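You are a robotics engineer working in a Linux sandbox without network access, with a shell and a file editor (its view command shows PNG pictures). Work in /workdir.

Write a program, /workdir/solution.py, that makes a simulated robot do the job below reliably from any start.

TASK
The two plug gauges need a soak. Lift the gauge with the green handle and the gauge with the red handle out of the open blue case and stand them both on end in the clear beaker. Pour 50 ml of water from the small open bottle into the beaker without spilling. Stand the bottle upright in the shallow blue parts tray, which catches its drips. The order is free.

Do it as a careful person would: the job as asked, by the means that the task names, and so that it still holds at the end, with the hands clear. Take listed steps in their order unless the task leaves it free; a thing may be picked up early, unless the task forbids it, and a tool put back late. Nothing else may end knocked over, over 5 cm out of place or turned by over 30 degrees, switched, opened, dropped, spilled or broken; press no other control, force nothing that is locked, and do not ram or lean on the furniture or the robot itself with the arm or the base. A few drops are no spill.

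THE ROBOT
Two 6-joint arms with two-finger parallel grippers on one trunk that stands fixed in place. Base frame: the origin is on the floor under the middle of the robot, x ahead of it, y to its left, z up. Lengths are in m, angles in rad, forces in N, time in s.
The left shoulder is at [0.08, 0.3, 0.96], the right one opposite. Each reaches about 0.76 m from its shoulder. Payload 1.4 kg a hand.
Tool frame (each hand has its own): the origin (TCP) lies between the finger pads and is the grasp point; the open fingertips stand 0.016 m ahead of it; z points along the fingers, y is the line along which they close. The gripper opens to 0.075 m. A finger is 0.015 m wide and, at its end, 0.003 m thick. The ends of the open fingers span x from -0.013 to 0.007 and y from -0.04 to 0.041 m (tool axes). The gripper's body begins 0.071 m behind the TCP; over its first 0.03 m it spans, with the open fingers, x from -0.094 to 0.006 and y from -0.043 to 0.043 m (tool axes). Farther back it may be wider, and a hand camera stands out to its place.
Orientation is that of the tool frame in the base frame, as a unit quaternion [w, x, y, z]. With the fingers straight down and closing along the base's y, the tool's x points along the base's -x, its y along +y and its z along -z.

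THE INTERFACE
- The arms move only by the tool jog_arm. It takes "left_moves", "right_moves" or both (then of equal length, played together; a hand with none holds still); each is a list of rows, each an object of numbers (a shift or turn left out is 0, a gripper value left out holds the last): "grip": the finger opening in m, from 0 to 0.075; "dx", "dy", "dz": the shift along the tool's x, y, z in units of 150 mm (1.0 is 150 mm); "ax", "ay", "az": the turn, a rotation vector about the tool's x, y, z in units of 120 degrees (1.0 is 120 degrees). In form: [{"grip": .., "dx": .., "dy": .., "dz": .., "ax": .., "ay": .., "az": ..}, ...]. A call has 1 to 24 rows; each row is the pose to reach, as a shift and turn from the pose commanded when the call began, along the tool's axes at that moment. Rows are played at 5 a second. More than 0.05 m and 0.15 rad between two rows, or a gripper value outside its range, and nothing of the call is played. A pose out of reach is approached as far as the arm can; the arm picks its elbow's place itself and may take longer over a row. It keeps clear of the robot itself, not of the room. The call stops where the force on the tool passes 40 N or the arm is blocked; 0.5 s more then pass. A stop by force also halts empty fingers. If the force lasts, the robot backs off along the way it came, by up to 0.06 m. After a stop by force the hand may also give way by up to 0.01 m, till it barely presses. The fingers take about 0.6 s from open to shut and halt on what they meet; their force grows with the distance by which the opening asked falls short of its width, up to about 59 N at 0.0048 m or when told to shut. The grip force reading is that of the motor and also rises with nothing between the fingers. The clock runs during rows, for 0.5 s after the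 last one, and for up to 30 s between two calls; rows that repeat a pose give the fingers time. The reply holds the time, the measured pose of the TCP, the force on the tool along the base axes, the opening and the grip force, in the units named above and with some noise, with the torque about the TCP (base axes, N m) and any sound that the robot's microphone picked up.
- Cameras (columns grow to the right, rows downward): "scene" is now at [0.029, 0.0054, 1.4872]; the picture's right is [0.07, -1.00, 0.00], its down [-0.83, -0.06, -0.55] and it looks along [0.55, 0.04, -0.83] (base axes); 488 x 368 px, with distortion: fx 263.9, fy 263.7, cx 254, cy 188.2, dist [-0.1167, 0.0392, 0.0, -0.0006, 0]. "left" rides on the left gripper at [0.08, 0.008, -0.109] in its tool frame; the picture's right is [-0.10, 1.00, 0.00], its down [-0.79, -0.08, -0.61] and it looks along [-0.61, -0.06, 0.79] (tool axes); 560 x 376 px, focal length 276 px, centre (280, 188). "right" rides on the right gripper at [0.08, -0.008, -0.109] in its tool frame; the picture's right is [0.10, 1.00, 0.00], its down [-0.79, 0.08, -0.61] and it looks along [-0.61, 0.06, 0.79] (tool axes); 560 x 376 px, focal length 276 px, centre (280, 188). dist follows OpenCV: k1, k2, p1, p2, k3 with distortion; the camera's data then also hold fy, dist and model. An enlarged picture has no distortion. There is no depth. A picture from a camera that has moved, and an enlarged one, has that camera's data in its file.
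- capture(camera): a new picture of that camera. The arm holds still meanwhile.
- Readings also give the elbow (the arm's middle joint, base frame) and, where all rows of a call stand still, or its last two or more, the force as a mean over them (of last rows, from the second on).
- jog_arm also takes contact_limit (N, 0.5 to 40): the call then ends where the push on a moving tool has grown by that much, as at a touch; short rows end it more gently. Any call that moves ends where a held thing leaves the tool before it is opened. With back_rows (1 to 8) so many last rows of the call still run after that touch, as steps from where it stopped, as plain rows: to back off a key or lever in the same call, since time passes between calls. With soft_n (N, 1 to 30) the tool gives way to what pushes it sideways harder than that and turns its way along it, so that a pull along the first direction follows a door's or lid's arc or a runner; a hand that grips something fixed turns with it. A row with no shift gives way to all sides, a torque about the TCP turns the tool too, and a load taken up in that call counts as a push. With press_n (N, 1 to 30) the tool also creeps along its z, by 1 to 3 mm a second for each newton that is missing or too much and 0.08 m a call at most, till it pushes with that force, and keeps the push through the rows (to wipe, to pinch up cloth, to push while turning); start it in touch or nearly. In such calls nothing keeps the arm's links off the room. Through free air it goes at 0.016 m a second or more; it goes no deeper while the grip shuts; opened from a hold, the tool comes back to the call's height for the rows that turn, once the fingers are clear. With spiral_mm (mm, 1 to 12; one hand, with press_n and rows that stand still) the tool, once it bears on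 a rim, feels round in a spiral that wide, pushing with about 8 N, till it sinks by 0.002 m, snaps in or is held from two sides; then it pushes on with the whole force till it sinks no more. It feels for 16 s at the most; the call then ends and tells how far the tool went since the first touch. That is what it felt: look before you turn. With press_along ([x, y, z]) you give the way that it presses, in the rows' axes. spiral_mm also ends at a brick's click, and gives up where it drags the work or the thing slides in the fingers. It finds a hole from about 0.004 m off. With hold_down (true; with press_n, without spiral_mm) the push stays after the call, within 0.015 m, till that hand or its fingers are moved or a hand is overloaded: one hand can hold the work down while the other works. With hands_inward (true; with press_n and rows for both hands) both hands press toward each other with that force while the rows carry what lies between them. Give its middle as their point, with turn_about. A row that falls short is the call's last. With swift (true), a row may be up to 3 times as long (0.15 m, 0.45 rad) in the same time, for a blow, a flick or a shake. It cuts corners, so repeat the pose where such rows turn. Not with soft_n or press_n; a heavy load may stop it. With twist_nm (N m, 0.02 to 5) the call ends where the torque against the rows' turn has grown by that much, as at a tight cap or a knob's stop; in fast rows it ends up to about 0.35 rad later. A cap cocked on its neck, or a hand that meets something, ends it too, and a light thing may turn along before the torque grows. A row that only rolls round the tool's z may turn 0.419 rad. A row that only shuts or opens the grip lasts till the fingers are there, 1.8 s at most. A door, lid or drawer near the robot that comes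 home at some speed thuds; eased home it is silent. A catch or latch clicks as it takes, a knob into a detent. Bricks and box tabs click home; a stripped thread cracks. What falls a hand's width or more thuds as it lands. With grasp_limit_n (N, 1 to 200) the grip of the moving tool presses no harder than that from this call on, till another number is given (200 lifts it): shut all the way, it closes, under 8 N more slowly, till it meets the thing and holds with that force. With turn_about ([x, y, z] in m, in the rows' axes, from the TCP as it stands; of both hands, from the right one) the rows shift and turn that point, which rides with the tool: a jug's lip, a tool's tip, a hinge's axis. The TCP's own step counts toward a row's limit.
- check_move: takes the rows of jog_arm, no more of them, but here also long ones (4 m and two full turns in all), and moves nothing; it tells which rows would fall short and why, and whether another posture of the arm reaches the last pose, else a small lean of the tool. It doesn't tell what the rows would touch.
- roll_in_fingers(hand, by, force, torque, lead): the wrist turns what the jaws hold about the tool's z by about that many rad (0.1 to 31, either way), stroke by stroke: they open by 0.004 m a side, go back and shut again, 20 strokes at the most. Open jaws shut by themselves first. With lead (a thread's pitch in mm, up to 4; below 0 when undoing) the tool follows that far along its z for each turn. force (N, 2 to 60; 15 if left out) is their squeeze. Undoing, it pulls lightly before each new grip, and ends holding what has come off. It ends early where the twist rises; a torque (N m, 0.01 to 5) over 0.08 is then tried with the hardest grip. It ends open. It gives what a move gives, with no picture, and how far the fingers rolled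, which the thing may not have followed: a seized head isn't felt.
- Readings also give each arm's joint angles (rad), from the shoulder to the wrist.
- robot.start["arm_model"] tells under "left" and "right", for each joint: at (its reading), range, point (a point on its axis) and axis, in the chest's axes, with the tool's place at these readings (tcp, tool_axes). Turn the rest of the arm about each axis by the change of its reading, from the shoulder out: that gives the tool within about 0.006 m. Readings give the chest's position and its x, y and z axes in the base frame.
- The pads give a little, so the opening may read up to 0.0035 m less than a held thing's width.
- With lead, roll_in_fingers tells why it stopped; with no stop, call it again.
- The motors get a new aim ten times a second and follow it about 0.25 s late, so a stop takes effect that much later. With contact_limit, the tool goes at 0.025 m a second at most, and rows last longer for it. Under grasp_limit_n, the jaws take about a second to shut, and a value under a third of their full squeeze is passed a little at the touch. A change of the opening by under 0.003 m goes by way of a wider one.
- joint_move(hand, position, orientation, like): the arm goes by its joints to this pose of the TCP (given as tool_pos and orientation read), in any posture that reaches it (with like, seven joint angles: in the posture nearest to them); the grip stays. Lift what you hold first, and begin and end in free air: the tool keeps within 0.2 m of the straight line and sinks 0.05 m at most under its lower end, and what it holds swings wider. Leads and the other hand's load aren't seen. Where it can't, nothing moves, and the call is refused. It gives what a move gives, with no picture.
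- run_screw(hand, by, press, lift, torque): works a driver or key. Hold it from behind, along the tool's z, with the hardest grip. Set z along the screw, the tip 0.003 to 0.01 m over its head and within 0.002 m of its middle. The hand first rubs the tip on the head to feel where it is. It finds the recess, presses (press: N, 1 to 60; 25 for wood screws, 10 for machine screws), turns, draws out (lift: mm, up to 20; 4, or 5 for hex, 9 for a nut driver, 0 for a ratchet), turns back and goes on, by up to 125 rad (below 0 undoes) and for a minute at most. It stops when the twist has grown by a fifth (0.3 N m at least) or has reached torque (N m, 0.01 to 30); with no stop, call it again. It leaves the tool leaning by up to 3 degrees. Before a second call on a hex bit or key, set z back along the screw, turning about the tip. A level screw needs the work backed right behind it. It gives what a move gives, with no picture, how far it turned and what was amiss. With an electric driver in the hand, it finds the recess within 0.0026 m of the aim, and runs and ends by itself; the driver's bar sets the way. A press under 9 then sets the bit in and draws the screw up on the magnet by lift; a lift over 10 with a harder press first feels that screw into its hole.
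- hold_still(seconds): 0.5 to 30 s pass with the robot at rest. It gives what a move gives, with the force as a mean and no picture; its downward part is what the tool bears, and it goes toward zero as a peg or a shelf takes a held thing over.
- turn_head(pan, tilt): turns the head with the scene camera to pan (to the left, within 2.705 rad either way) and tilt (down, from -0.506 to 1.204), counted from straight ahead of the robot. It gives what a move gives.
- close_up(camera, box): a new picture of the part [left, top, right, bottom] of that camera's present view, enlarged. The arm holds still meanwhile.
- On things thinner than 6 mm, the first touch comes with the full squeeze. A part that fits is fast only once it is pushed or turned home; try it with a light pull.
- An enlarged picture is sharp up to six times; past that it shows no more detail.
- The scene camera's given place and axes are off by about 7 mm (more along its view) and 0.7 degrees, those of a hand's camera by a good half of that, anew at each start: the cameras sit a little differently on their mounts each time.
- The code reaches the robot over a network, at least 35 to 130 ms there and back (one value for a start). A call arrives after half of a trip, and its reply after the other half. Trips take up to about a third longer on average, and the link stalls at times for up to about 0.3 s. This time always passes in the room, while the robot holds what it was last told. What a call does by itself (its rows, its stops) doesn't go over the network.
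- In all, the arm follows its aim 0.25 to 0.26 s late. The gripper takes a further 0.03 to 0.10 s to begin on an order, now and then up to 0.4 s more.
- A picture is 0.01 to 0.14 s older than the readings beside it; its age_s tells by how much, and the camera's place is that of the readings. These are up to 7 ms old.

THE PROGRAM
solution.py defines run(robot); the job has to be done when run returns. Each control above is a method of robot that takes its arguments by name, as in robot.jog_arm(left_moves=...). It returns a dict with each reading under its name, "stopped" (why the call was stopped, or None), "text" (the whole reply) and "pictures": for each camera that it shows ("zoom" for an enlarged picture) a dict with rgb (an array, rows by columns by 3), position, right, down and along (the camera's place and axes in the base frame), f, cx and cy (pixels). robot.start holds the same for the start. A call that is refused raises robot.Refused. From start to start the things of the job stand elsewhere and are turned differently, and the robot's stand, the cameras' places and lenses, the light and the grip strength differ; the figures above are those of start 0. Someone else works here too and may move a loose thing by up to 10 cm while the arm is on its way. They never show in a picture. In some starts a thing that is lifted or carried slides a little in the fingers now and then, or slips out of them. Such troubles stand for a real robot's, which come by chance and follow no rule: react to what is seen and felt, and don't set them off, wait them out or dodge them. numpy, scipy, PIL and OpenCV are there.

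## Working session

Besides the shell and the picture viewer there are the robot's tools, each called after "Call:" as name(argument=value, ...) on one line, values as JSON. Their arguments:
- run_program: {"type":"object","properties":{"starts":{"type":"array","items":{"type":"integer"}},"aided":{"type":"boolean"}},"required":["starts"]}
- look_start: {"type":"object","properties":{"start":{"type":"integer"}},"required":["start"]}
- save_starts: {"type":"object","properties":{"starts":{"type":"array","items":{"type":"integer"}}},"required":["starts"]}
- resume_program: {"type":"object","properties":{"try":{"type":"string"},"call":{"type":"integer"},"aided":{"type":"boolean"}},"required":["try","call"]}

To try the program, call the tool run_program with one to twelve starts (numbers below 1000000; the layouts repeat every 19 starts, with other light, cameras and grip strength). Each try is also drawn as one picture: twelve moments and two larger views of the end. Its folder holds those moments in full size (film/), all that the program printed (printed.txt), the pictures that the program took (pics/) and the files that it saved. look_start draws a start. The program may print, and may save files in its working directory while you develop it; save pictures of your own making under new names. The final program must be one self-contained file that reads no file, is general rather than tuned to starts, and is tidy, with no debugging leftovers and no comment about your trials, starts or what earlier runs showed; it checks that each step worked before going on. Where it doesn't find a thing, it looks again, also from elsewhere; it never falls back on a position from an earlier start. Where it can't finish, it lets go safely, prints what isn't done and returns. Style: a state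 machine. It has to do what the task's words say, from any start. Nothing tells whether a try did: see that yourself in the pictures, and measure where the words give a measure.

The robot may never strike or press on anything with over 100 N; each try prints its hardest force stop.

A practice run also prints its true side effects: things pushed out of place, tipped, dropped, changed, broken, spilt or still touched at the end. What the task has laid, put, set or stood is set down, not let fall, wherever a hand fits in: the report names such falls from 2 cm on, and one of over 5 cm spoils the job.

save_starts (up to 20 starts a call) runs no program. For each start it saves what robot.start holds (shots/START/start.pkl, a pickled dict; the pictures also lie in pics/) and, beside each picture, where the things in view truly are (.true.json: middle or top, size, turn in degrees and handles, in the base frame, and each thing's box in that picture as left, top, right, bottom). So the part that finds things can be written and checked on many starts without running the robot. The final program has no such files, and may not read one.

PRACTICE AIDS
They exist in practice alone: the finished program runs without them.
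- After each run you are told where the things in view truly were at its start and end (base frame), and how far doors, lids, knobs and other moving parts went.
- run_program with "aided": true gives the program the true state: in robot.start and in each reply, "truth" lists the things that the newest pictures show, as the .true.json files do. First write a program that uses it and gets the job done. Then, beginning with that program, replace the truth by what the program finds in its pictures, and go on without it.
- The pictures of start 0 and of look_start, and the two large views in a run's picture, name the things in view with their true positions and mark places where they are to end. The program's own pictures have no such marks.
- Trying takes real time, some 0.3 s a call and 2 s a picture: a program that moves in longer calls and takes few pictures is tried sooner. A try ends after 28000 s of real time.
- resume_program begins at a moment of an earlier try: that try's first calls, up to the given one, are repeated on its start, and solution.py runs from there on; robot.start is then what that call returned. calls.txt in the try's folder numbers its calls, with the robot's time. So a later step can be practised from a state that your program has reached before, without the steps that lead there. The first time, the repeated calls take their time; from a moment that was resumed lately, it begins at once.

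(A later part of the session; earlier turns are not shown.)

```bash
cd /workdir && cat src/p4_plan.py
```

```text
# ------------------------------------------------------------------------------------------------------------- plans

BOTTLE = np.concatenate([circle(radius, z, 12) for radius, z in
                         [(BOTTLE_RADIUS, z) for z in np.linspace(0, 0.1, 9)] + [(0.019, 0.112), (0.014, 0.123), (0.012, 0.14)]])
GAUGE = np.array([(x, y, z) for x in np.linspace(0, GAUGE_LENGTH, 11) - HANDLE_LENGTH / 2
                  for y, z, _ in circle(0.0072 if x < HANDLE_LENGTH / 2 else STEEL_RADIUS, 0, 6)])
GAUGE_FOOT = np.array([GAUGE_LENGTH - HANDLE_LENGTH / 2, 0, 0])
CARRY_Z, HOVER, GRIP_HEIGHT = BENCH_Z + 0.125, 0.035, 0.083
BOTTLE_GAP, SEARCH_GAP, PICK_GAP, RELEASE_GAP = 0.047, 0.045, 0.029, 0.021
LEAST_BOTTLE_GAP, LEAST_GAUGE_GAP = 0.035, 0.008
DROPS = (0.003, 0.006, 0.009, 0.012)  # heights over the floor at which a gauge may be let go, if the fingers need room


class Layout:
    """Where the things stand on the bench; None for one that is not there."""

    def __init__(self):
        self.case = self.tray = self.bottle = self.beaker = None

    def obstacles(self, *without):
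        found = Obstacles()
        if "bench" not in without:
            found.add_box(standing((1.3, 0), z=BENCH_Z - 0.1), (2, 3, 0.2))
        edge = max([CONTROLS_Y] + [pose.p[1] + 0.08 for pose in vars(self).values() if pose is not None])
        found.add_box(standing((1.3, edge + 0.5)), (2, 1, 0.22))
        if self.case is not None:
            found.add_box(composed(self.case, CASE_LID), LID_SIZE)
            for middle, size in CASE_WALLS:
                found.add_box(composed(self.case, Pose(np.array(middle), np.eye(3))), size)
        if self.tray is not None and "tray" not in without:
            found.add_box(shifted(self.tray, TRAY_SIZE[2] / 2 * UP), TRAY_SIZE)
        if self.bottle is not None and "bottle" not in without:
            found.add_cylinder(self.bottle.p, BOTTLE_RADIUS, BOTTLE_HEIGHT)
        if self.beaker is not None and "beaker" not in without:
            found.add_cylinder(self.beaker.p, BEAKER_RADIUS + 0.002, BEAKER_HEIGHT)
        return found

    def marks(self):
        """For each thing, points round a part that shows it well, and by how many pixels it may shift unheeded."""
        parts = {"case": (corners(CASE_SIZE, CASE_BOX), 3), "tray": (TRAY, 2), "beaker": (circle(0.032), 0),
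                 "bottle": (np.r_[circle(0.028, 0.045), circle(0.028, 0.095)], 2)}
        return {name: (placed(parts[name][0], pose), parts[name][1]) for name, pose in vars(self).items() if pose is not None}

    def bottle_in_tray(self):
        room = np.array(TRAY_SIZE[:2]) / 2 - BOTTLE_RADIUS
        return self.bottle is not None and (np.abs(relative(self.bottle.p, self.tray)[:2]) < room).all()

    def support_z(self, point):
        """The height of what a thing at this place lies on."""
        for thing, size, floor in ((self.case, CASE_SIZE, CASE_FLOOR), (self.tray, TRAY_SIZE, TRAY_FLOOR)):
            if thing is not None and (np.abs(relative(point, thing)[:2]) < np.array(size[:2]) / 2).all():
                return BENCH_Z + floor
        return BENCH_Z


def least_room(obstacles, body, *poses):
    return obstacles.clearance(np.concatenate([placed(body, pose) for pose in poses]))


def best_reachable(arm, options, worth=0.01):
    """The best plan of options (score, poses, plan), where ample reach is `worth` so much; None if none is in reach."""
    best, best_score = None, -math.inf
    for score, poses, plan in sorted(options, key=lambda option: -option[0]):
        if score <= best_score:
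            break
        ease = arm.ease(*poses)
        if ease > 0.05 and score - worth * (1 - ease) > best_score:
            best, best_score = plan, score - worth * (1 - ease)
    return best


def sight_room(eye, target, points):
    """How far a body stays from a line of sight; negative if it is in the way."""
    across = (points - eye) @ turn_between(UP, target - eye)[:, :2]
    return -cv2.pointPolygonTest(cv2.convexHull(1000 * across.astype(np.float32)), (0, 0), True) / 1000


def plan_bottle_grip(arm, layout):
    """Poses to see the bottle from above, to see it from close by, and to grip it."""
    obstacles, body, options = layout.obstacles("bottle"), gripper_points(WIDE_OPEN), []
    for pitch, swing in itertools.product((20, 24, 28, 33, 38), range(-70, 71, 10)):
        heading = arm.bearing(layout.bottle.p) + swing
        R, back = pointing(heading, pitch), -level(heading)
        grip = Pose(layout.bottle.p + GRIP_HEIGHT * UP + 0.005 * R[:, 2], R)
        near = shifted(grip, 0.065 * back + 0.012 * UP)
        high = Pose(grip.p + 0.11 * back + 0.12 * UP, pointing(heading, pitch + 10))
        room = least_room(obstacles, body, near, shifted(grip, 0.03 * back), grip)
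        if room > 0.004:
            score = min(room, 0.022) - 1e-4 * abs(swing) - 6e-4 * pitch
            options.append((score, (high, near, grip, shifted(grip, 0.14 * UP)), (high, near, grip)))
    return best_reachable(arm, options)


def upright_axes(held, heading):
    """Tool axes along a heading that hold the bottle upright."""
    R = pointing(heading, 30)
    return turn_between(R @ held.R[:, 2], UP) @ R


def bottle_at(held, foot, heading):
    R = upright_axes(held, heading)
    return Pose(foot - R @ held.p, R)


def plan_bottle_stand(arm, layout, held, place, eye):
    """The heading to set the bottle down with, so that the hand hides little of the place."""
    obstacles, body, options = layout.obstacles(), gripper_points(WIDE_OPEN), []
    for heading in arm.bearing(place) + np.arange(-70, 71, 10):
        down = bottle_at(held, place, heading)
        high, away = shifted(down, (CARRY_Z - place[2]) * UP), shifted(down, 0.02 * UP - 0.055 * level(heading))
        room = least_room(obstacles, body, down, away)
        if room > 0.002:
            score = min(room, 0.02) + 0.1 * min(sight_room(eye, place, placed(body, high)), 0.06) - 2e-5 * abs(heading + 20)
            options.append((score, (high, down, away), heading))
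    return best_reachable(arm, options)


class PourPath:
    """Tool poses that tip the bottle toward a heading while its lip comes over the beaker."""

    TILTS = np.array([0, 20, 40, 55, 70, 80, 90, 105])
    BACKS = np.array([0.09, 0.066, 0.04, 0.02, 0.006, 0.006, 0.006, 0.006])

    def __init__(self, held, beaker, toward, skew):
        self.held, self.beaker, self.toward, self.skew = held, beaker, toward, skew
        self.body = np.r_[gripper_points(BOTTLE_GAP), placed(BOTTLE, held)]
        self.lifts = []
        for tilt in self.TILTS:
            points = placed(self.body, self.at(tilt, 0)) - beaker.p
            over = np.hypot(*points[:, :2].T) < BEAKER_RADIUS + (0.014 if tilt > 55 else 0.028)
            clear = BEAKER_HEIGHT - points[over, 2].min(initial=1) + (0.012 if tilt > 55 else 0.025)
            self.lifts.append(max(clear, (CARRY_Z - BENCH_Z + BOTTLE_HEIGHT - BEAKER_HEIGHT) * (1 - tilt / 90)))

    def at(self, tilt, lift=None):
        lift = np.interp(tilt, self.TILTS, self.lifts) if lift is None else lift
        upright, way = upright_axes(self.held, self.toward + self.skew), level(self.toward)
        lip = placed(BOTTLE_HEIGHT * UP, self.held) + MOUTH_RADIUS * way @ upright
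        R = turn_about(level(self.toward + 90), tilt) @ upright
        return Pose(self.beaker.p + (BEAKER_HEIGHT + lift) * UP - np.interp(tilt, self.TILTS, self.BACKS) * way - R @ lip, R)

    def holding(self, held):
        return PourPath(held, self.beaker, self.toward, self.skew)

    def between(self, first, last):
        return [self.at(tilt) for tilt in np.linspace(first, last, 2 + int(abs(last - first) / 4))[1:]]


def plan_pour(arm, layout, held, eye):
    """A way to pour that keeps clear of things and lets the head camera see the beaker's foot."""
    obstacles, options = layout.obstacles("beaker"), []
    for toward, skew in itertools.product(range(-170, -59, 10), (45, 60, 75)):
        path = PourPath(held, layout.beaker, toward, skew)
        poses = [path.at(tilt) for tilt in (0, 20, 40, 55, 80, 97)]
        room, q = least_room(obstacles, path.body, *poses), arm.kinematics.solve(path.at(90))
        if room > 0.01 and q is not None:
            parts = arm.limbs(q) + [placed(path.body, pose) for pose in poses[-2:]]
            sight = min(sight_room(eye, layout.beaker.p + 0.025 * level(0), part) for part in parts)
            score = min(room, 0.03) + 2 * min(sight, 0.015) - 0.3 * np.interp(90, path.TILTS, path.lifts)
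            options.append((score - 5e-5 * abs(toward + 130) - 2e-4 * abs(skew - 60), poses, path))
    return best_reachable(arm, options, 0.025)


# How a lying gauge is gripped: at which place along it, and with which arguments of `over_gauge`.
Style = namedtuple("Style", "place slant lean side")


def over_gauge(heading, slant, lean, side):
    """Tool axes for a lying gauge: the fingers slant toward its steel end, and side 1 has the camera at that end."""
    along = level(heading)
    R = pointing(heading, 90 - slant) @ turn_about(UP, 180 * (side > 0))
    return turn_about(along, lean) @ R


def gauge_grip(layout, gauge, style):
    """The pose in which the fingertips rest on the support beside a lying gauge."""
    place, slant, lean, side = style
    R = over_gauge(heading_of(gauge.R[:, 0]), slant, lean, side)
    point = placed([place, 0, 0], gauge)
    return Pose(standing(point, z=layout.support_z(point)).p - R @ [FINGER[0, 1], 0, FINGER[0, 0]], R)


def end_styles(slant):
    return [Style(0.005 - HANDLE_LENGTH / 2, slant, lean, 1) for lean in (0, -8, 8, -15, 15)]


MIDDLE_STYLES = [Style(*s) for s in itertools.product((0.005, 0.02), (0, -12, 12), (0, -8, 8, -16, 16, -24, 24), (1, -1))]


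def grip_options(layout, gauge, styles):
    obstacles, options = layout.obstacles("bench"), []
    body, open_body = gripper_points(PICK_GAP), gripper_points(SEARCH_GAP)
    for style in styles:
        grip = gauge_grip(layout, gauge, style)
        hover = shifted(grip, HOVER * UP)
        room = min(least_room(obstacles, body, grip), least_room(obstacles, open_body, hover))
        if room > 0.001:
            options.append((min(room, 0.012) - 3e-4 * abs(style.lean) - 1e-4 * abs(style.slant), (hover, grip), style))
    return options


def plan_turning_places(arm, layout, view, slant):
    """Poses on plain, free bench in which a gauge can be gripped by the end of its handle, best first."""
    shade = view.shade(1.0)
    rough = np.hypot(*np.gradient(shade))
    light = np.median(view.sample(shade, circle(0.06) + layout.beaker.p))
    obstacles, places = layout.obstacles("bench"), []
    for x, y in itertools.product(np.arange(0.38, 0.57, 0.02), np.arange(-0.48, 0.0, 0.03)):
        patch = np.concatenate([circle(radius, BENCH_Z, 24) for radius in (0.01, 0.025, 0.04, 0.055)]) + [x, y, 0]
        if view.shows(patch).all() and np.sort(view.sample(rough, patch))[-4] < 0.07 and view.sample(shade, patch).min() > light - 0.7:
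            if obstacles.clearance(patch + 0.01 * UP) > 0.02:
                places += [(math.hypot(x - 0.44, y + 0.28) + 1e-3 * abs(heading - 100), standing((x, y), heading, BENCH_Z + 0.007))
                           for heading in (80, 100, 120)]
    for _, gauge in sorted(places, key=lambda place: place[0]):
        if best_reachable(arm, grip_options(layout, gauge, end_styles(slant)[:1])):
            yield gauge


def plan_gauge_lay(arm, layout, view, held, next_slant):
    """The tool pose that lays the held gauge on the best turning place within reach."""
    slant, side = math.degrees(math.asin(held.R[2, 0])), held.R[0, 0]
    for place in plan_turning_places(arm, layout, view, next_slant):
        options = []
        for lean in (0, -8, 8):
            R = over_gauge(heading_of(place.R[:, 0]), slant, lean, side)
            down = Pose(place.p - R @ held.p, R)
            options.append((-abs(lean), (shifted(down, HOVER * UP), down), down))
        down = best_reachable(arm, options)
        if down is not None:
            return down
    return None


def plan_above(arm, layout, pose):
    """A reachable pose higher up from which the arm can go straight to a pose."""
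    obstacles, body, options = layout.obstacles(), gripper_points(SEARCH_GAP), []
    for lift, tip in itertools.product((0.1, 0.07, 0.04), (0, 10, 20, 30)):
        high = Pose(pose.p + lift * UP, turn_about(level(arm.bearing(pose.p) - 90), tip) @ pose.R)
        if least_room(obstacles, body, high) > 0.015:
            options.append((lift - 0.002 * tip, (high, pose), high))
    return best_reachable(arm, options) or pose


def room_in_beaker(points):
    """The least distance from the wall, for sets of points that are meant to be in or over the beaker."""
    inside = BEAKER_BORE - np.hypot(points[..., 0], points[..., 1])
    return np.maximum(inside, 0.8 * (points[..., 2] - BEAKER_HEIGHT)).min(axis=-1)


def room_from_gauge(gauge, points):
    local = relative(points, gauge)
    local[..., 0] -= np.clip(local[..., 0], -HANDLE_LENGTH / 2, GAUGE_FOOT[0])
    return np.linalg.norm(local, axis=-1).min(axis=-1) - STEEL_RADIUS


def resting_lean(feet, axis):
    """How far a gauge that is let go at places on the beaker's floor will lean, once its handle has met the wall."""
    off = np.hypot(feet[:, 0], feet[:, 1])
    along = feet[:, :2] @ unit(-axis[:2]) if angle_between(axis, -UP) > 9 else -off
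    span = np.sqrt(np.maximum(along ** 2 + (BEAKER_BORE - HANDLE_FLATS / 2) ** 2 - off ** 2, 0)) - along
    return np.degrees(np.arcsin(span / GAUGE_LENGTH))


def foot_at(held, place, R):
    """The tool pose that brings the held gauge's steel end to a place."""
    return Pose(place - R @ placed(GAUGE_FOOT, held), R)


Stand = namedtuple("Stand", "score high middle down")


def plan_gauge_stand(arm, layout, held, standing_gauges, reserve):
    """Tool poses with the held gauge over the beaker, half way down and just over its floor, with reach in reserve."""
    beaker, obstacles, options = layout.beaker.p, layout.obstacles("beaker"), []
    body, fingers = gripper_points(RELEASE_GAP), gripper_points(RELEASE_GAP - 0.002)
    inner = np.r_[fingers[fingers[:, 2] > -0.06], placed(GAUGE, held)] - placed(GAUGE_FOOT, held)
    way_down = np.concatenate([circle(STEEL_RADIUS, z, 6) for z in np.linspace(0.01, 0.08, 8)])
    spots = np.array(list(itertools.product(np.arange(-0.014, 0.023, 0.002), np.arange(-0.012, 0.013, 0.003), DROPS)))
    for swing, pitch in itertools.product(range(-45, 46, 15), range(17, 48, 3)):
        heading = arm.bearing(beaker) + swing
        R = pointing(heading, pitch)
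        if angle_between(R @ held.R[:, 0], -UP) > 18:
            continue
        feet = spots @ turn_about(UP, heading).T + BEAKER_FLOOR * UP
        points = feet[:, None] + np.r_[inner @ R.T, way_down]
        room = np.min([room_in_beaker(points), *(room_from_gauge(other, beaker + points) for other in standing_gauges)], axis=0)
        scores = np.minimum(room, 0.003) + 0.5 * room - 0.8 * spots[:, 2] - 3e-4 * np.maximum(resting_lean(feet, R @ held.R[:, 0]) - 17, 0)
        if not standing_gauges:
            scores += 0.5 * np.minimum(spots[:, 1], 0.006) + 6e-5 * min(swing, 30)
        best = np.argmax(scores)
        down = foot_at(held, beaker + feet[best], R)
        around = least_room(obstacles, body, down)
        if room[best] > -0.002 and around > 0.004:
            score = scores[best] + 0.4 * min(around, 0.016) - 2e-5 * abs(swing)
            for flatter in (0, 6, 12):
                high = foot_at(held, beaker + (BEAKER_HEIGHT + 0.02) * UP, pointing(heading, pitch - flatter))
                middle = foot_at(held, standing(beaker + feet[best], z=BENCH_Z + 0.055).p, pointing(heading, pitch - flatter / 2))
                farther = [shifted(pose, reserve * level(heading - swing)) for pose in (down, middle, high)]
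                options.append((score - 1e-5 * flatter, farther, Stand(score, high, middle, down)))
    return best_reachable(arm, options, 0.003)


def plan_beaker_sight(arm, layout, held, heading):
    """A pose near a heading, with the held gauge short of the beaker, from which the hand's camera sees the whole rim."""
    obstacles, options = layout.obstacles(), []
    body, top = np.r_[gripper_points(RELEASE_GAP), placed(GAUGE, held)], layout.beaker.p + BEAKER_HEIGHT * UP
    for swing, pitch, back in itertools.product((0, -15, 15, -30, 30), range(36, 57, 4), np.arange(0.06, 0.17, 0.01)):
        way = level(heading + swing)
        pose = Pose(top + 0.105 * UP - back * way, pointing(heading + swing, pitch))
        sight = top - BEAKER_RADIUS * way - placed(HAND_CAMERA, pose)
        if angle_between(sight, way) < pitch - 12 and least_room(obstacles, body, pose) > 0.025:
            options.append((-back - 1e-3 * abs(swing) - 2e-3 * abs(pitch - 44), [pose], pose))
    return best_reachable(arm, options)


def plan_slant(arm, layout, standing_gauges):
    """The slant of the fingers to a gauge with which it is best stood in the beaker."""
    def score(slant):
        gauge = standing((0, 0), z=BENCH_Z + 0.007)
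        held = seen_from(gauge_grip(Layout(), gauge, end_styles(slant)[0]), gauge)
        plan = plan_gauge_stand(arm, layout, held, standing_gauges, 0.012)
        return -1 if plan is None else plan.score
    return max((16, 22, 28, 34), key=score)
```

```bash
cd /workdir && cat src/p5_job.py
```

```text
# ----------------------------------------------------------------------------------------------------------- the job

WANTED_ML, ML_TOLERANCE, ML_PER_DEGREE = 50, 4, 7
GAUGE_COLOURS = ("red", "green")
HEAD_POSES = [(0.15, 0.9), (-0.2, 0.8), (0.45, 1.0)]
BEAKER_HULL = np.r_[circle(0.05, -0.015), circle(0.05, 0.11)]
BOTTLE_HULL = corners((0.11, 0.11, 0.14)) + 0.07 * UP
GAUGE_HULL = corners((0.16, 0.12, 0.02))
MOST_SETBACKS = 6


class Job:
    """The state machine. Each state is a method that returns the next state; a Setback leads to `recover`."""

    def __init__(self, robot):
        self.link = Link(robot)
        self.left, self.right = Arm(self.link, "left"), Arm(self.link, "right")
        self.head, self.head_pose = Camera(self.link, "scene"), None
        self.layout, self.bare_view, self.alarms = Layout(), None, {}
        self.task, self.setbacks = "look round", Counter()
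        self.ml, self.dry_ring, self.dry_tilt, self.path = 0.0, None, 73, None
        self.held_bottle = self.bottle_home = None
        self.held_gauge = self.colour = self.gauge = self.slant = None
        self.standing, self.feet, self.error_at_beaker = {}, {}, None

    def run(self):
        state = self.get_ready
        while state is not None:
            try:
                state = state()
            except Setback as setback:
                print(f"Setback in '{self.task}': {setback}")
                self.setbacks[self.task] += 1
                state = self.recover if self.setbacks["look round"] < MOST_SETBACKS else self.finish

    # States that look round and choose.

    def get_ready(self):
        """Lift the hands, and learn from the fingertips how each hand's camera sits."""
        for arm, y in ((self.left, 0.3), (self.right, -0.3)):
            way = [Pose(np.array([x, y, z]), pointing(0, 75)) for x, z in ((0.27, 1.0), (0.33, 1.06))]
            arm.move(*way[int(arm.pose.p[2] > 1):], grip=0.06)
            for _ in range(2):
                gaps, views = [], []
                for gap in (0.06, 0.02):
                    arm.set_gap(gap)
                    gaps.append(arm.gap)
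                    views.append(arm.camera.look())
                seen = fit_fingertips(views, gaps, arm.pose)
                if seen is not None and np.linalg.norm(seen.p - arm.pose.p) < 0.015:
                    arm.camera.misfit -= relative(seen.p, arm.pose)
                    break
                arm.move(shifted(arm.goal, [0.04, -0.2 * y, 0.01]))
        return self.survey

    def survey(self):
        """With the hands out of the way, find the things and look into the beaker."""
        self.task, found = "look round", Layout()
        self.park(self.left, self.right)
        for camera, view in self.views():
            lacking = self.find_things(camera, view, found)
            if not lacking:
                break
        if lacking:
            raise Setback("not found: " + ", ".join(lacking))
        self.layout = found
        self.park(self.left, self.right)
        self.inspect_beaker()
        self.setbacks["look round"] = 0
        return self.choose

    def choose(self):
        """Take up the first part of the job that is still to do."""
        todo = [task for task in self.unfinished() if self.setbacks[task] < MOST_SETBACKS]
        if not todo:
            return self.finish
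        self.task = todo[0]
        if self.error_at_beaker is None and self.ml < 5 and not self.standing and self.setbacks["sight the beaker"] < 3:
            self.task = "sight the beaker"
            return self.sight_beaker
        if "gauge" not in self.task:
            if self.held_bottle is None:
                return self.grip_bottle
            return self.tip_bottle if self.task == "pour" else self.stand_bottle
        if self.held_gauge is not None:
            by_end = abs(placed([-HANDLE_LENGTH / 2, 0, 0], self.held_gauge)[0]) < 0.014
            return self.stand_gauge if by_end and self.colour in self.task else self.lay_gauge
        self.colour = next(colour for colour in GAUGE_COLOURS if colour in self.task)
        return self.seek_gauge

    def recover(self):
        """After a setback, stop any pouring, see what the hands still hold and look round afresh."""
        self.task = "look round"
        if self.path is not None:
            self.right_bottle()
        self.link.wait(0.5)
        if self.held_bottle is not None and self.left.gap < LEAST_BOTTLE_GAP:
            self.held_bottle = None
        if self.held_gauge is not None and self.right.gap < LEAST_GAUGE_GAP:
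            self.held_gauge = None
        return self.survey

    def finish(self):
        """Set down what is still held, clear the hands and tell how things stand."""
        self.task = "let go"
        steps = [(self.held_bottle is not None, lambda: self.set_bottle_down(self.bottle_home)),
                 (self.held_gauge is not None, self.lay_gauge),
                 (True, lambda: self.let_go(self.left)), (True, lambda: self.let_go(self.right))]
        for needed, step in steps:
            try:
                if needed:
                    step()
            except Setback as setback:
                print(f"Setback in '{self.task}': {setback}")
        undone = self.unfinished()
        print(f"{self.ml:.0f} ml are in the beaker.", f"Not done: {', '.join(undone)}." if undone else "The job is done.")

    # States of the bottle.

    def grip_bottle(self):
        arm = self.left
        arm.error = NO_ERROR
        plan = plan_bottle_grip(arm, self.layout)
        if plan is None:
            raise Setback("no way to the bottle is clear")
        high, near, grip = plan
        arm.travel(high, self.layout.obstacles(), grip=WIDE_OPEN)
        self.glance()
        if fit_near_bottle(arm.camera.look(), self.layout.bottle, 0.05) is None:
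            raise Setback("the bottle is not where it was")
        bottle, way = self.layout.bottle, np.zeros(3)
        for _ in range(3):
            arm.move(shifted(near, way))
            arm.settle()
            bottle = fit_near_bottle(arm.camera.look(), bottle, 0.04)
            if bottle is None:
                raise Setback("the bottle is not where it was")
            last, way = way, placed(GRIP_HEIGHT * UP, bottle) - placed(GRIP_HEIGHT * UP, self.layout.bottle)
            if np.linalg.norm(way - last) < 0.008:
                break
        arm.move(shifted(grip, way), step=0.012)
        arm.set_gap(0, force=35)
        if not 0.043 < arm.gap < 0.052:
            arm.set_gap(WIDE_OPEN)
            raise Setback("the fingers missed the bottle")
        self.held_bottle, self.bottle_home = seen_from(grip, self.layout.bottle), self.layout.bottle.p
        self.layout.bottle = None
        arm.move(shifted(arm.goal, 0.04 * UP), step=0.012)
        self.check_bottle()
        self.lift_bottle()
        return self.choose

    def tip_bottle(self):
        """Bring the bottle's lip over the beaker, tipped nearly as far as where water comes."""
        arm = self.left
        path = plan_pour(arm, self.layout, self.held_bottle, self.head.wide.pose.p)
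        if path is None:
            raise Setback("no way to pour is clear")
        arm.move(path.at(0))
        self.glance()
        self.check_bottle()
        self.path = path.holding(self.held_bottle)
        arm.move(*self.path.between(0, 55), swing=0.07)
        arm.settle()
        if self.ml < 5:
            self.sight_beaker_with(arm)
        self.check_bottle()
        self.path = path.holding(self.held_bottle)
        arm.move(*self.path.between(55, self.dry_tilt), swing=0.04)
        arm.settle()
        self.glance()
        return self.pour

    def pour(self):
        """Tip the bottle farther little by little, and read the level each time the water has come to rest."""
        hull, tilt = placed(BEAKER_HULL, self.layout.beaker), self.dry_tilt
        start_ml, start_ring = self.ml, self.ring_place(self.head.close_up(hull))
        while self.ml < WANTED_ML - 1.5:
            if tilt > 103:
                raise Setback("no more water comes")
            if self.check_bottle():
                self.path = self.path.holding(self.held_bottle)
            tilt += float(np.clip(0.75 * (WANTED_ML - self.ml) / ML_PER_DEGREE, 0.4, 2))
            self.dry_tilt = max(tilt - 6, self.dry_tilt)
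            self.left.move(self.path.at(tilt))
            for pause in (2.5, 2, 2, 2, 2):
                self.link.wait(pause)
                view = self.head.close_up(hull)
                last, self.ml = self.ml, start_ml + self.ml_between(view, start_ring, self.ring_place(view))
                if abs(self.ml - last) < 1 + 0.05 * (WANTED_ML - self.ml) or min(self.ml, last) > WANTED_ML:
                    break
        return self.right_bottle

    def right_bottle(self):
        """Tip the bottle back the way it came."""
        path, self.path = self.path, None
        tilt = angle_between(self.left.goal.R @ path.held.R[:, 2], UP)
        self.left.move(*path.between(tilt, 0), swing=0.07)
        return self.survey

    def stand_bottle(self):
        self.set_bottle_down(self.layout.tray.p + TRAY_FLOOR * UP)
        return self.survey

    # States of the gauges.

    def sight_beaker(self):
        """While the beaker is dry and its foot shows clearly, learn how far the right arm's readings are off there."""
        arm = self.right
        pose = plan_beaker_sight(arm, self.layout)
        if pose is None:
            raise Setback("the beaker is out of reach")
        arm.travel(shifted(pose, 0.04 * UP - 0.02 * pose.R[:, 2]), self.layout.obstacles(), grip=RELEASE_GAP)
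        self.glance()
        arm.move(pose)
        arm.settle()
        self.glance()
        self.sight_beaker_with(arm)
        self.error_at_beaker, arm.error = arm.error, NO_ERROR
        self.park(arm)
        return self.choose

    def seek_gauge(self):
        for camera, view in self.views():
            for guess in spot_gauges(view, self.colour):
                if flat_distance(guess.p, self.layout.beaker.p) > 0.045:
                    close = camera.close_up(placed(GAUGE_HULL, guess))
                    z = self.layout.support_z(guess.p) + HANDLE_FLATS / 2
                    found = best_of((fit_lying_gauge(close, self.colour, standing(g.p, heading_of(g.R[:, 0]), z))
                                     for g in spot_gauges(close, self.colour)), 0.45)
                    if found is not None:
                        self.gauge = steel_first(close, found)
                        self.slant = plan_slant(self.right, self.layout, self.standing.values())
                        return self.grip_gauge
        raise Setback(f"the {self.colour} gauge is not to be seen")

    def grip_gauge(self):
        """Grip the lying gauge by the end of its handle, or else by its middle to lay it down where that can be done."""
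        arm, gauge = self.right, self.gauge
        arm.error = NO_ERROR
        at_end = best_reachable(arm, grip_options(self.layout, gauge, end_styles(self.slant)))
        style = at_end or best_reachable(arm, grip_options(self.layout, gauge, MIDDLE_STYLES))
        if style is None:
            raise Setback("no way to the gauge is clear")
        hover = shifted(gauge_grip(self.layout, gauge, style), HOVER * UP)
        if flat_distance(arm.pose.p, hover.p) > 0.1:
            arm.travel(plan_above(arm, self.layout, hover), self.layout.obstacles(), grip=SEARCH_GAP)
            self.glance()
            arm.move(hover)
        else:
            arm.travel(hover, self.layout.obstacles(), grip=SEARCH_GAP)
        for _ in range(3):
            arm.settle()
            seen = fit_near_gauge(arm.camera.look(), self.colour, gauge, 0.04)
            if seen is None or angle_between(seen.R[:, 0], self.gauge.R[:, 0]) > 25:
                raise Setback("the gauge is not where it was")
            gauge = standing(seen.p, heading_of(seen.R[:, 0]), gauge.p[2])
            grip = gauge_grip(self.layout, gauge, style)
            arm.move(shifted(grip, HOVER * UP))
            last, hover = hover, arm.goal
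            if np.linalg.norm(hover.p - last.p) < 0.007:
                break
        arm.move(shifted(grip, 0.012 * UP), step=0.012, grip=PICK_GAP)
        if not arm.lower_till_touch(0.04):
            raise Setback("the fingertips met nothing")
        arm.set_gap(0, force=45)
        if not 0.0105 < arm.gap < 0.0165:
            arm.set_gap(PICK_GAP)
            raise Setback("the fingers missed the gauge's handle")
        lying = standing(gauge.p, heading_of(gauge.R[:, 0]), self.layout.support_z(gauge.p) + 0.007)
        self.held_gauge = seen_from(grip, Pose(lying.p, lying.R @ turn_about([1, 0, 0], 90 + style.lean)))
        self.held_gauge.p[1] = 0
        self.feet[self.colour] = np.zeros(3)
        arm.move(shifted(grip, HOVER * UP), step=0.012)
        self.check_gauge()
        return self.stand_gauge if at_end else self.lay_gauge

    def lay_gauge(self):
        """Lay the held gauge on free bench, turned so that the end of its handle can be gripped."""
        arm = self.right
        arm.error = NO_ERROR
        down = plan_gauge_lay(arm, self.layout, self.bare_view, self.held_gauge, self.slant)
        if down is None:
            raise Setback("no free place to lay the gauge down")
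        arm.rise(BENCH_Z + 0.08)
        high = plan_above(arm, self.layout, shifted(down, HOVER * UP))
        arm.travel(high, self.layout.obstacles(), placed(GAUGE, self.held_gauge))
        self.check_gauge()
        self.glance()
        arm.move(shifted(down, 0.015 * UP))
        if not arm.lower_till_touch(0.04):
            raise Setback("the gauge met nothing")
        arm.move(shifted(arm.goal, 0.003 * UP))
        lying = composed(arm.pose, self.held_gauge)
        arm.set_gap(PICK_GAP)
        self.held_gauge, self.gauge = None, standing(lying.p, heading_of(lying.R[:, 0]), BENCH_Z + HANDLE_FLATS / 2)
        arm.move(shifted(down, HOVER * UP), step=0.012)
        return self.grip_gauge if self.colour in self.task else self.survey

    def stand_gauge(self):
        """Lower the gauge into the beaker, steel end first, and let it go on the floor."""
        arm = self.right
        arm.error = self.error_at_beaker or NO_ERROR
        for _ in range(3):
            plan = plan_gauge_stand(arm, self.layout, self.held_gauge, self.standing.values())
            if plan is None:
                print("The gauge sits badly in the fingers; it is laid down to be gripped anew.")
                self.setbacks[self.task] += 1
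                return self.lay_gauge if self.setbacks[self.task] < MOST_SETBACKS else self.survey
            if flat_distance(arm.pose.p, plan.high.p) > 0.06:
                arm.rise(BENCH_Z + 0.08)
                before = shifted(plan.high, 0.01 * UP - 0.02 * plan.high.R[:, 2] * [1, 1, 0])
                arm.travel(before, self.layout.obstacles(), placed(GAUGE, self.held_gauge))
            arm.move(plan.high)
            arm.settle()
            if not self.check_gauge():
                break
        self.glance()
        arm.move(shifted(plan.down, 0.045 * UP), step=0.012)
        arm.settle(0.0015)
        self.glance()
        arm.move(plan.down, step=0.006)
        if arm.pose.p[2] - plan.down.p[2] > 0.012:
            raise Setback("the gauge did not go down into the beaker")
        self.feet[self.colour] = placed(GAUGE_FOOT, composed(arm.pose, self.held_gauge)) - self.layout.beaker.p
        arm.set_gap(RELEASE_GAP)
        self.held_gauge = None
        self.link.wait(0.5)
        arm.move(shifted(plan.down, 0.05 * UP), step=0.008)
        return self.survey

    # Looking.

    def unfinished(self):
        tasks = ["pour"] if self.ml < WANTED_ML - ML_TOLERANCE else []
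        if not self.layout.bottle_in_tray():
            tasks.append("stand the bottle")
        return tasks + [f"stand the {colour} gauge" for colour in GAUGE_COLOURS if colour not in self.standing]

    def views(self):
        """Ever more pictures of the bench: from the head, its parts enlarged, with the head turned, from free hands."""
        for pan, tilt in HEAD_POSES:
            if self.head_pose != (pan, tilt):
                self.link.call("turn_head", pan=pan, tilt=tilt)
                self.head_pose = (pan, tilt)
            self.bare_view = self.head.look()
            yield self.head, self.head.wide
            for y in (0.3, 0.0, -0.28) if (pan, tilt) == HEAD_POSES[0] else ():
                yield self.head, self.head.close_up(corners((0.36, 0.4, 0.1), standing((0.5, y))))
        for arm, held, y in ((self.left, self.held_bottle, 0.2), (self.right, self.held_gauge, -0.2)):
            if held is None:
                place = np.array([0.28, y, 1.03])
                arm.travel(Pose(place, pointing(arm.bearing(place), 85)), self.layout.obstacles())
                yield arm.camera, arm.camera.look()
                self.park(arm)

    def find_things(self, camera, view, found):
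        """Add what a view shows to a layout. Returns the names of the things that it still lacks."""
        def closer(guesses, hull, fit, least):
            poses = (best_of([fit(camera.close_up(placed(hull, guess)), guess)], least) for guess in guesses)
            return next(filter(None, poses), None)

        found.case = found.case or find_case(view)
        found.tray = found.tray or found.case and find_tray(view, found.case)
        found.beaker = found.beaker or closer(spot_beakers(view), BEAKER_HULL, fit_rim, 0.4)
        if self.held_bottle is None:
            found.bottle = found.bottle or closer(spot_bottles(view), BOTTLE_HULL, fit_standing_bottle, 0.25)
        return [name for name, pose in vars(found).items() if pose is None and not (name == "bottle" and self.held_bottle)]

    def glance(self):
        """Make sure that none of the things in sight has been moved. An alarm that proved false is not raised again."""
        view, bodies = self.head.look(), []
        for arm in (self.left, self.right):
            bodies += [*arm.limbs(arm.q), placed(gripper_points(arm.gap), arm.pose)]
        if self.held_bottle is not None:
            bodies.append(placed(BOTTLE, composed(self.left.pose, self.held_bottle)))
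        hidden = ndimage.binary_dilation(view.mask(*bodies), iterations=4)
        for name, (points, play) in self.layout.marks().items():
            place = points.mean(axis=0)
            false_before = flat_distance(self.alarms.get((self.task, name), UP), place) < 0.003
            if not false_before and likeness(self.bare_view, view, view.mask(points), hidden, play) < 0.55:
                self.alarms[self.task, name] = place
                raise Setback(f"the {name} has been moved")

    def inspect_beaker(self):
        """See which gauges stand in the beaker; while there are none, read the water level."""
        beaker = self.layout.beaker
        view = self.head.close_up(placed(BEAKER_HULL, beaker))
        poses = {colour: find_standing_gauge(view, colour, beaker, foot) for colour, foot in self.feet.items()}
        self.standing = {colour: pose for colour, pose in poses.items() if pose is not None}
        if not self.standing:
            ring = self.ring_place(view) - fit_rim(view, beaker).pose.p
            if self.ml < 2:
                self.dry_ring = ring
            self.ml = self.ml_between(view, self.dry_ring, ring)

    def ring_place(self, view):
        """Where the beaker's foot ring seems to lie; water shifts it."""
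        beaker = self.layout.beaker
        fit = fit_foot_ring(view, shifted(beaker, self.ml * refraction(view, beaker)))
        if fit.share < 0.2 or flat_distance(fit.pose.p, beaker.p) > 0.01:
            raise Setback("the beaker's foot does not show where it was")
        return fit.pose.p

    def ml_between(self, view, ring_before, ring):
        step = refraction(view, self.layout.beaker)
        return float((ring - ring_before) @ step / (step @ step))

    def sight_beaker_with(self, arm):
        guess = spot_near_beaker(arm.camera.look(), self.layout.beaker)
        fit = fit_near_beaker(arm.camera.close_up(placed(circle(0.045), guess)), guess)
        before = arm.error
        arm.learn_error(fit.pose, self.layout.beaker)
        if fit.share < 0.4 or np.linalg.norm(arm.error.p) > 0.04:
            arm.error = before
            raise Setback("the hand's camera does not see the beaker where it was")

    def check_bottle(self):
        """See how the bottle sits in the fingers. Returns whether it has slid."""
        arm, before = self.left, self.held_bottle
        if arm.gap < LEAST_BOTTLE_GAP:
            raise Setback("the bottle slipped out of the fingers")
        fit = fit_held_bottle(arm.camera.look(), composed(arm.pose, before))
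        slide = (seen_from(arm.pose, fit.pose).p - before.p) @ before.R[:, 2]
        if fit.share < 0.35 or abs(slide) < 0.003:
            return False
        self.held_bottle = shifted(before, slide * before.R[:, 2])
        return True

    def check_gauge(self):
        """See how the gauge sits in the fingers. Returns whether it has slid."""
        arm, before = self.right, self.held_gauge
        if arm.gap < LEAST_GAUGE_GAP:
            raise Setback("the gauge slipped out of the fingers")
        fit = fit_held_gauge(arm.camera.look(), self.colour, composed(arm.pose, before))
        if fit.share < 0.35:
            return False
        self.held_gauge = seen_from(arm.pose, fit.pose)
        return np.linalg.norm(placed(GAUGE_FOOT, self.held_gauge) - placed(GAUGE_FOOT, before)) > 0.004

    # Moves that several states share.

    def park(self, *arms):
        """Take hands out of the head camera's way, with what they hold."""
        for arm in arms:
            side = 1 if arm is self.left else -1
            goal, load = Pose(np.array([0.2, 0.48 * side, 1.03]), pointing(52 * side, 65)), ()
            if arm is self.left and self.held_bottle is not None:
                self.lift_bottle()
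                arm.move(bottle_at(self.held_bottle, np.array([0.44, 0.36, CARRY_Z]), 0))
                continue
            if arm is self.right and self.held_gauge is not None:
                goal, load = Pose(np.array([0.44, -0.38, 1.03]), pointing(-12, 50)), placed(GAUGE, self.held_gauge)
            if np.linalg.norm(arm.goal.p - goal.p) > 0.03:
                arm.rise(BENCH_Z + (0.18 if arm is self.left or len(load) else 0.13))
                arm.error = NO_ERROR
                arm.travel(goal, self.layout.obstacles(), load)

    def lift_bottle(self):
        """Bring the held bottle upright and up to where it clears everything."""
        arm = self.left
        bottle = composed(arm.goal, self.held_bottle)
        if bottle.p[2] < CARRY_Z - 0.01 or angle_between(bottle.R[:, 2], UP) > 5:
            arm.move(bottle_at(self.held_bottle, standing(bottle.p, z=CARRY_Z).p, heading_of(arm.goal.R[:, 2])))
            arm.settle(0.005)

    def set_bottle_down(self, place):
        arm = self.left
        heading = plan_bottle_stand(arm, self.layout, self.held_bottle, place, self.head.wide.pose.p)
        if heading is None:
            raise Setback("no way to set the bottle down is clear")
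        self.lift_bottle()
        for height in (CARRY_Z - place[2], 0.035):
            arm.move(bottle_at(self.held_bottle, place + height * UP, heading), step=0.02)
            arm.settle(0.004)
            self.check_bottle()
            self.glance()
        arm.move(bottle_at(self.held_bottle, place + 0.012 * UP, heading), step=0.01)
        if not arm.lower_till_touch(0.05):
            raise Setback("the bottle met nothing")
        self.glance()
        arm.set_gap(WIDE_OPEN)
        self.held_bottle, self.layout.bottle = None, standing(place)
        arm.move(shifted(arm.goal, 0.02 * UP - 0.055 * level(heading)), step=0.012)

    def let_go(self, arm):
        """Park a hand; a thing that it still holds is first lowered onto whatever is below."""
        if arm is self.left and self.held_bottle is not None or arm is self.right and self.held_gauge is not None:
            self.park(arm)
            arm.lower_till_touch(0.25, step=0.005)
            arm.set_gap(WIDE_OPEN)
            if arm is self.left:
                self.held_bottle = None
            else:
                self.held_gauge = None
            arm.move(shifted(arm.goal, 0.03 * UP - 0.06 * arm.goal.R[:, 2]), step=0.012)
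        self.park(arm)


def run(robot):
    Job(robot).run()
```

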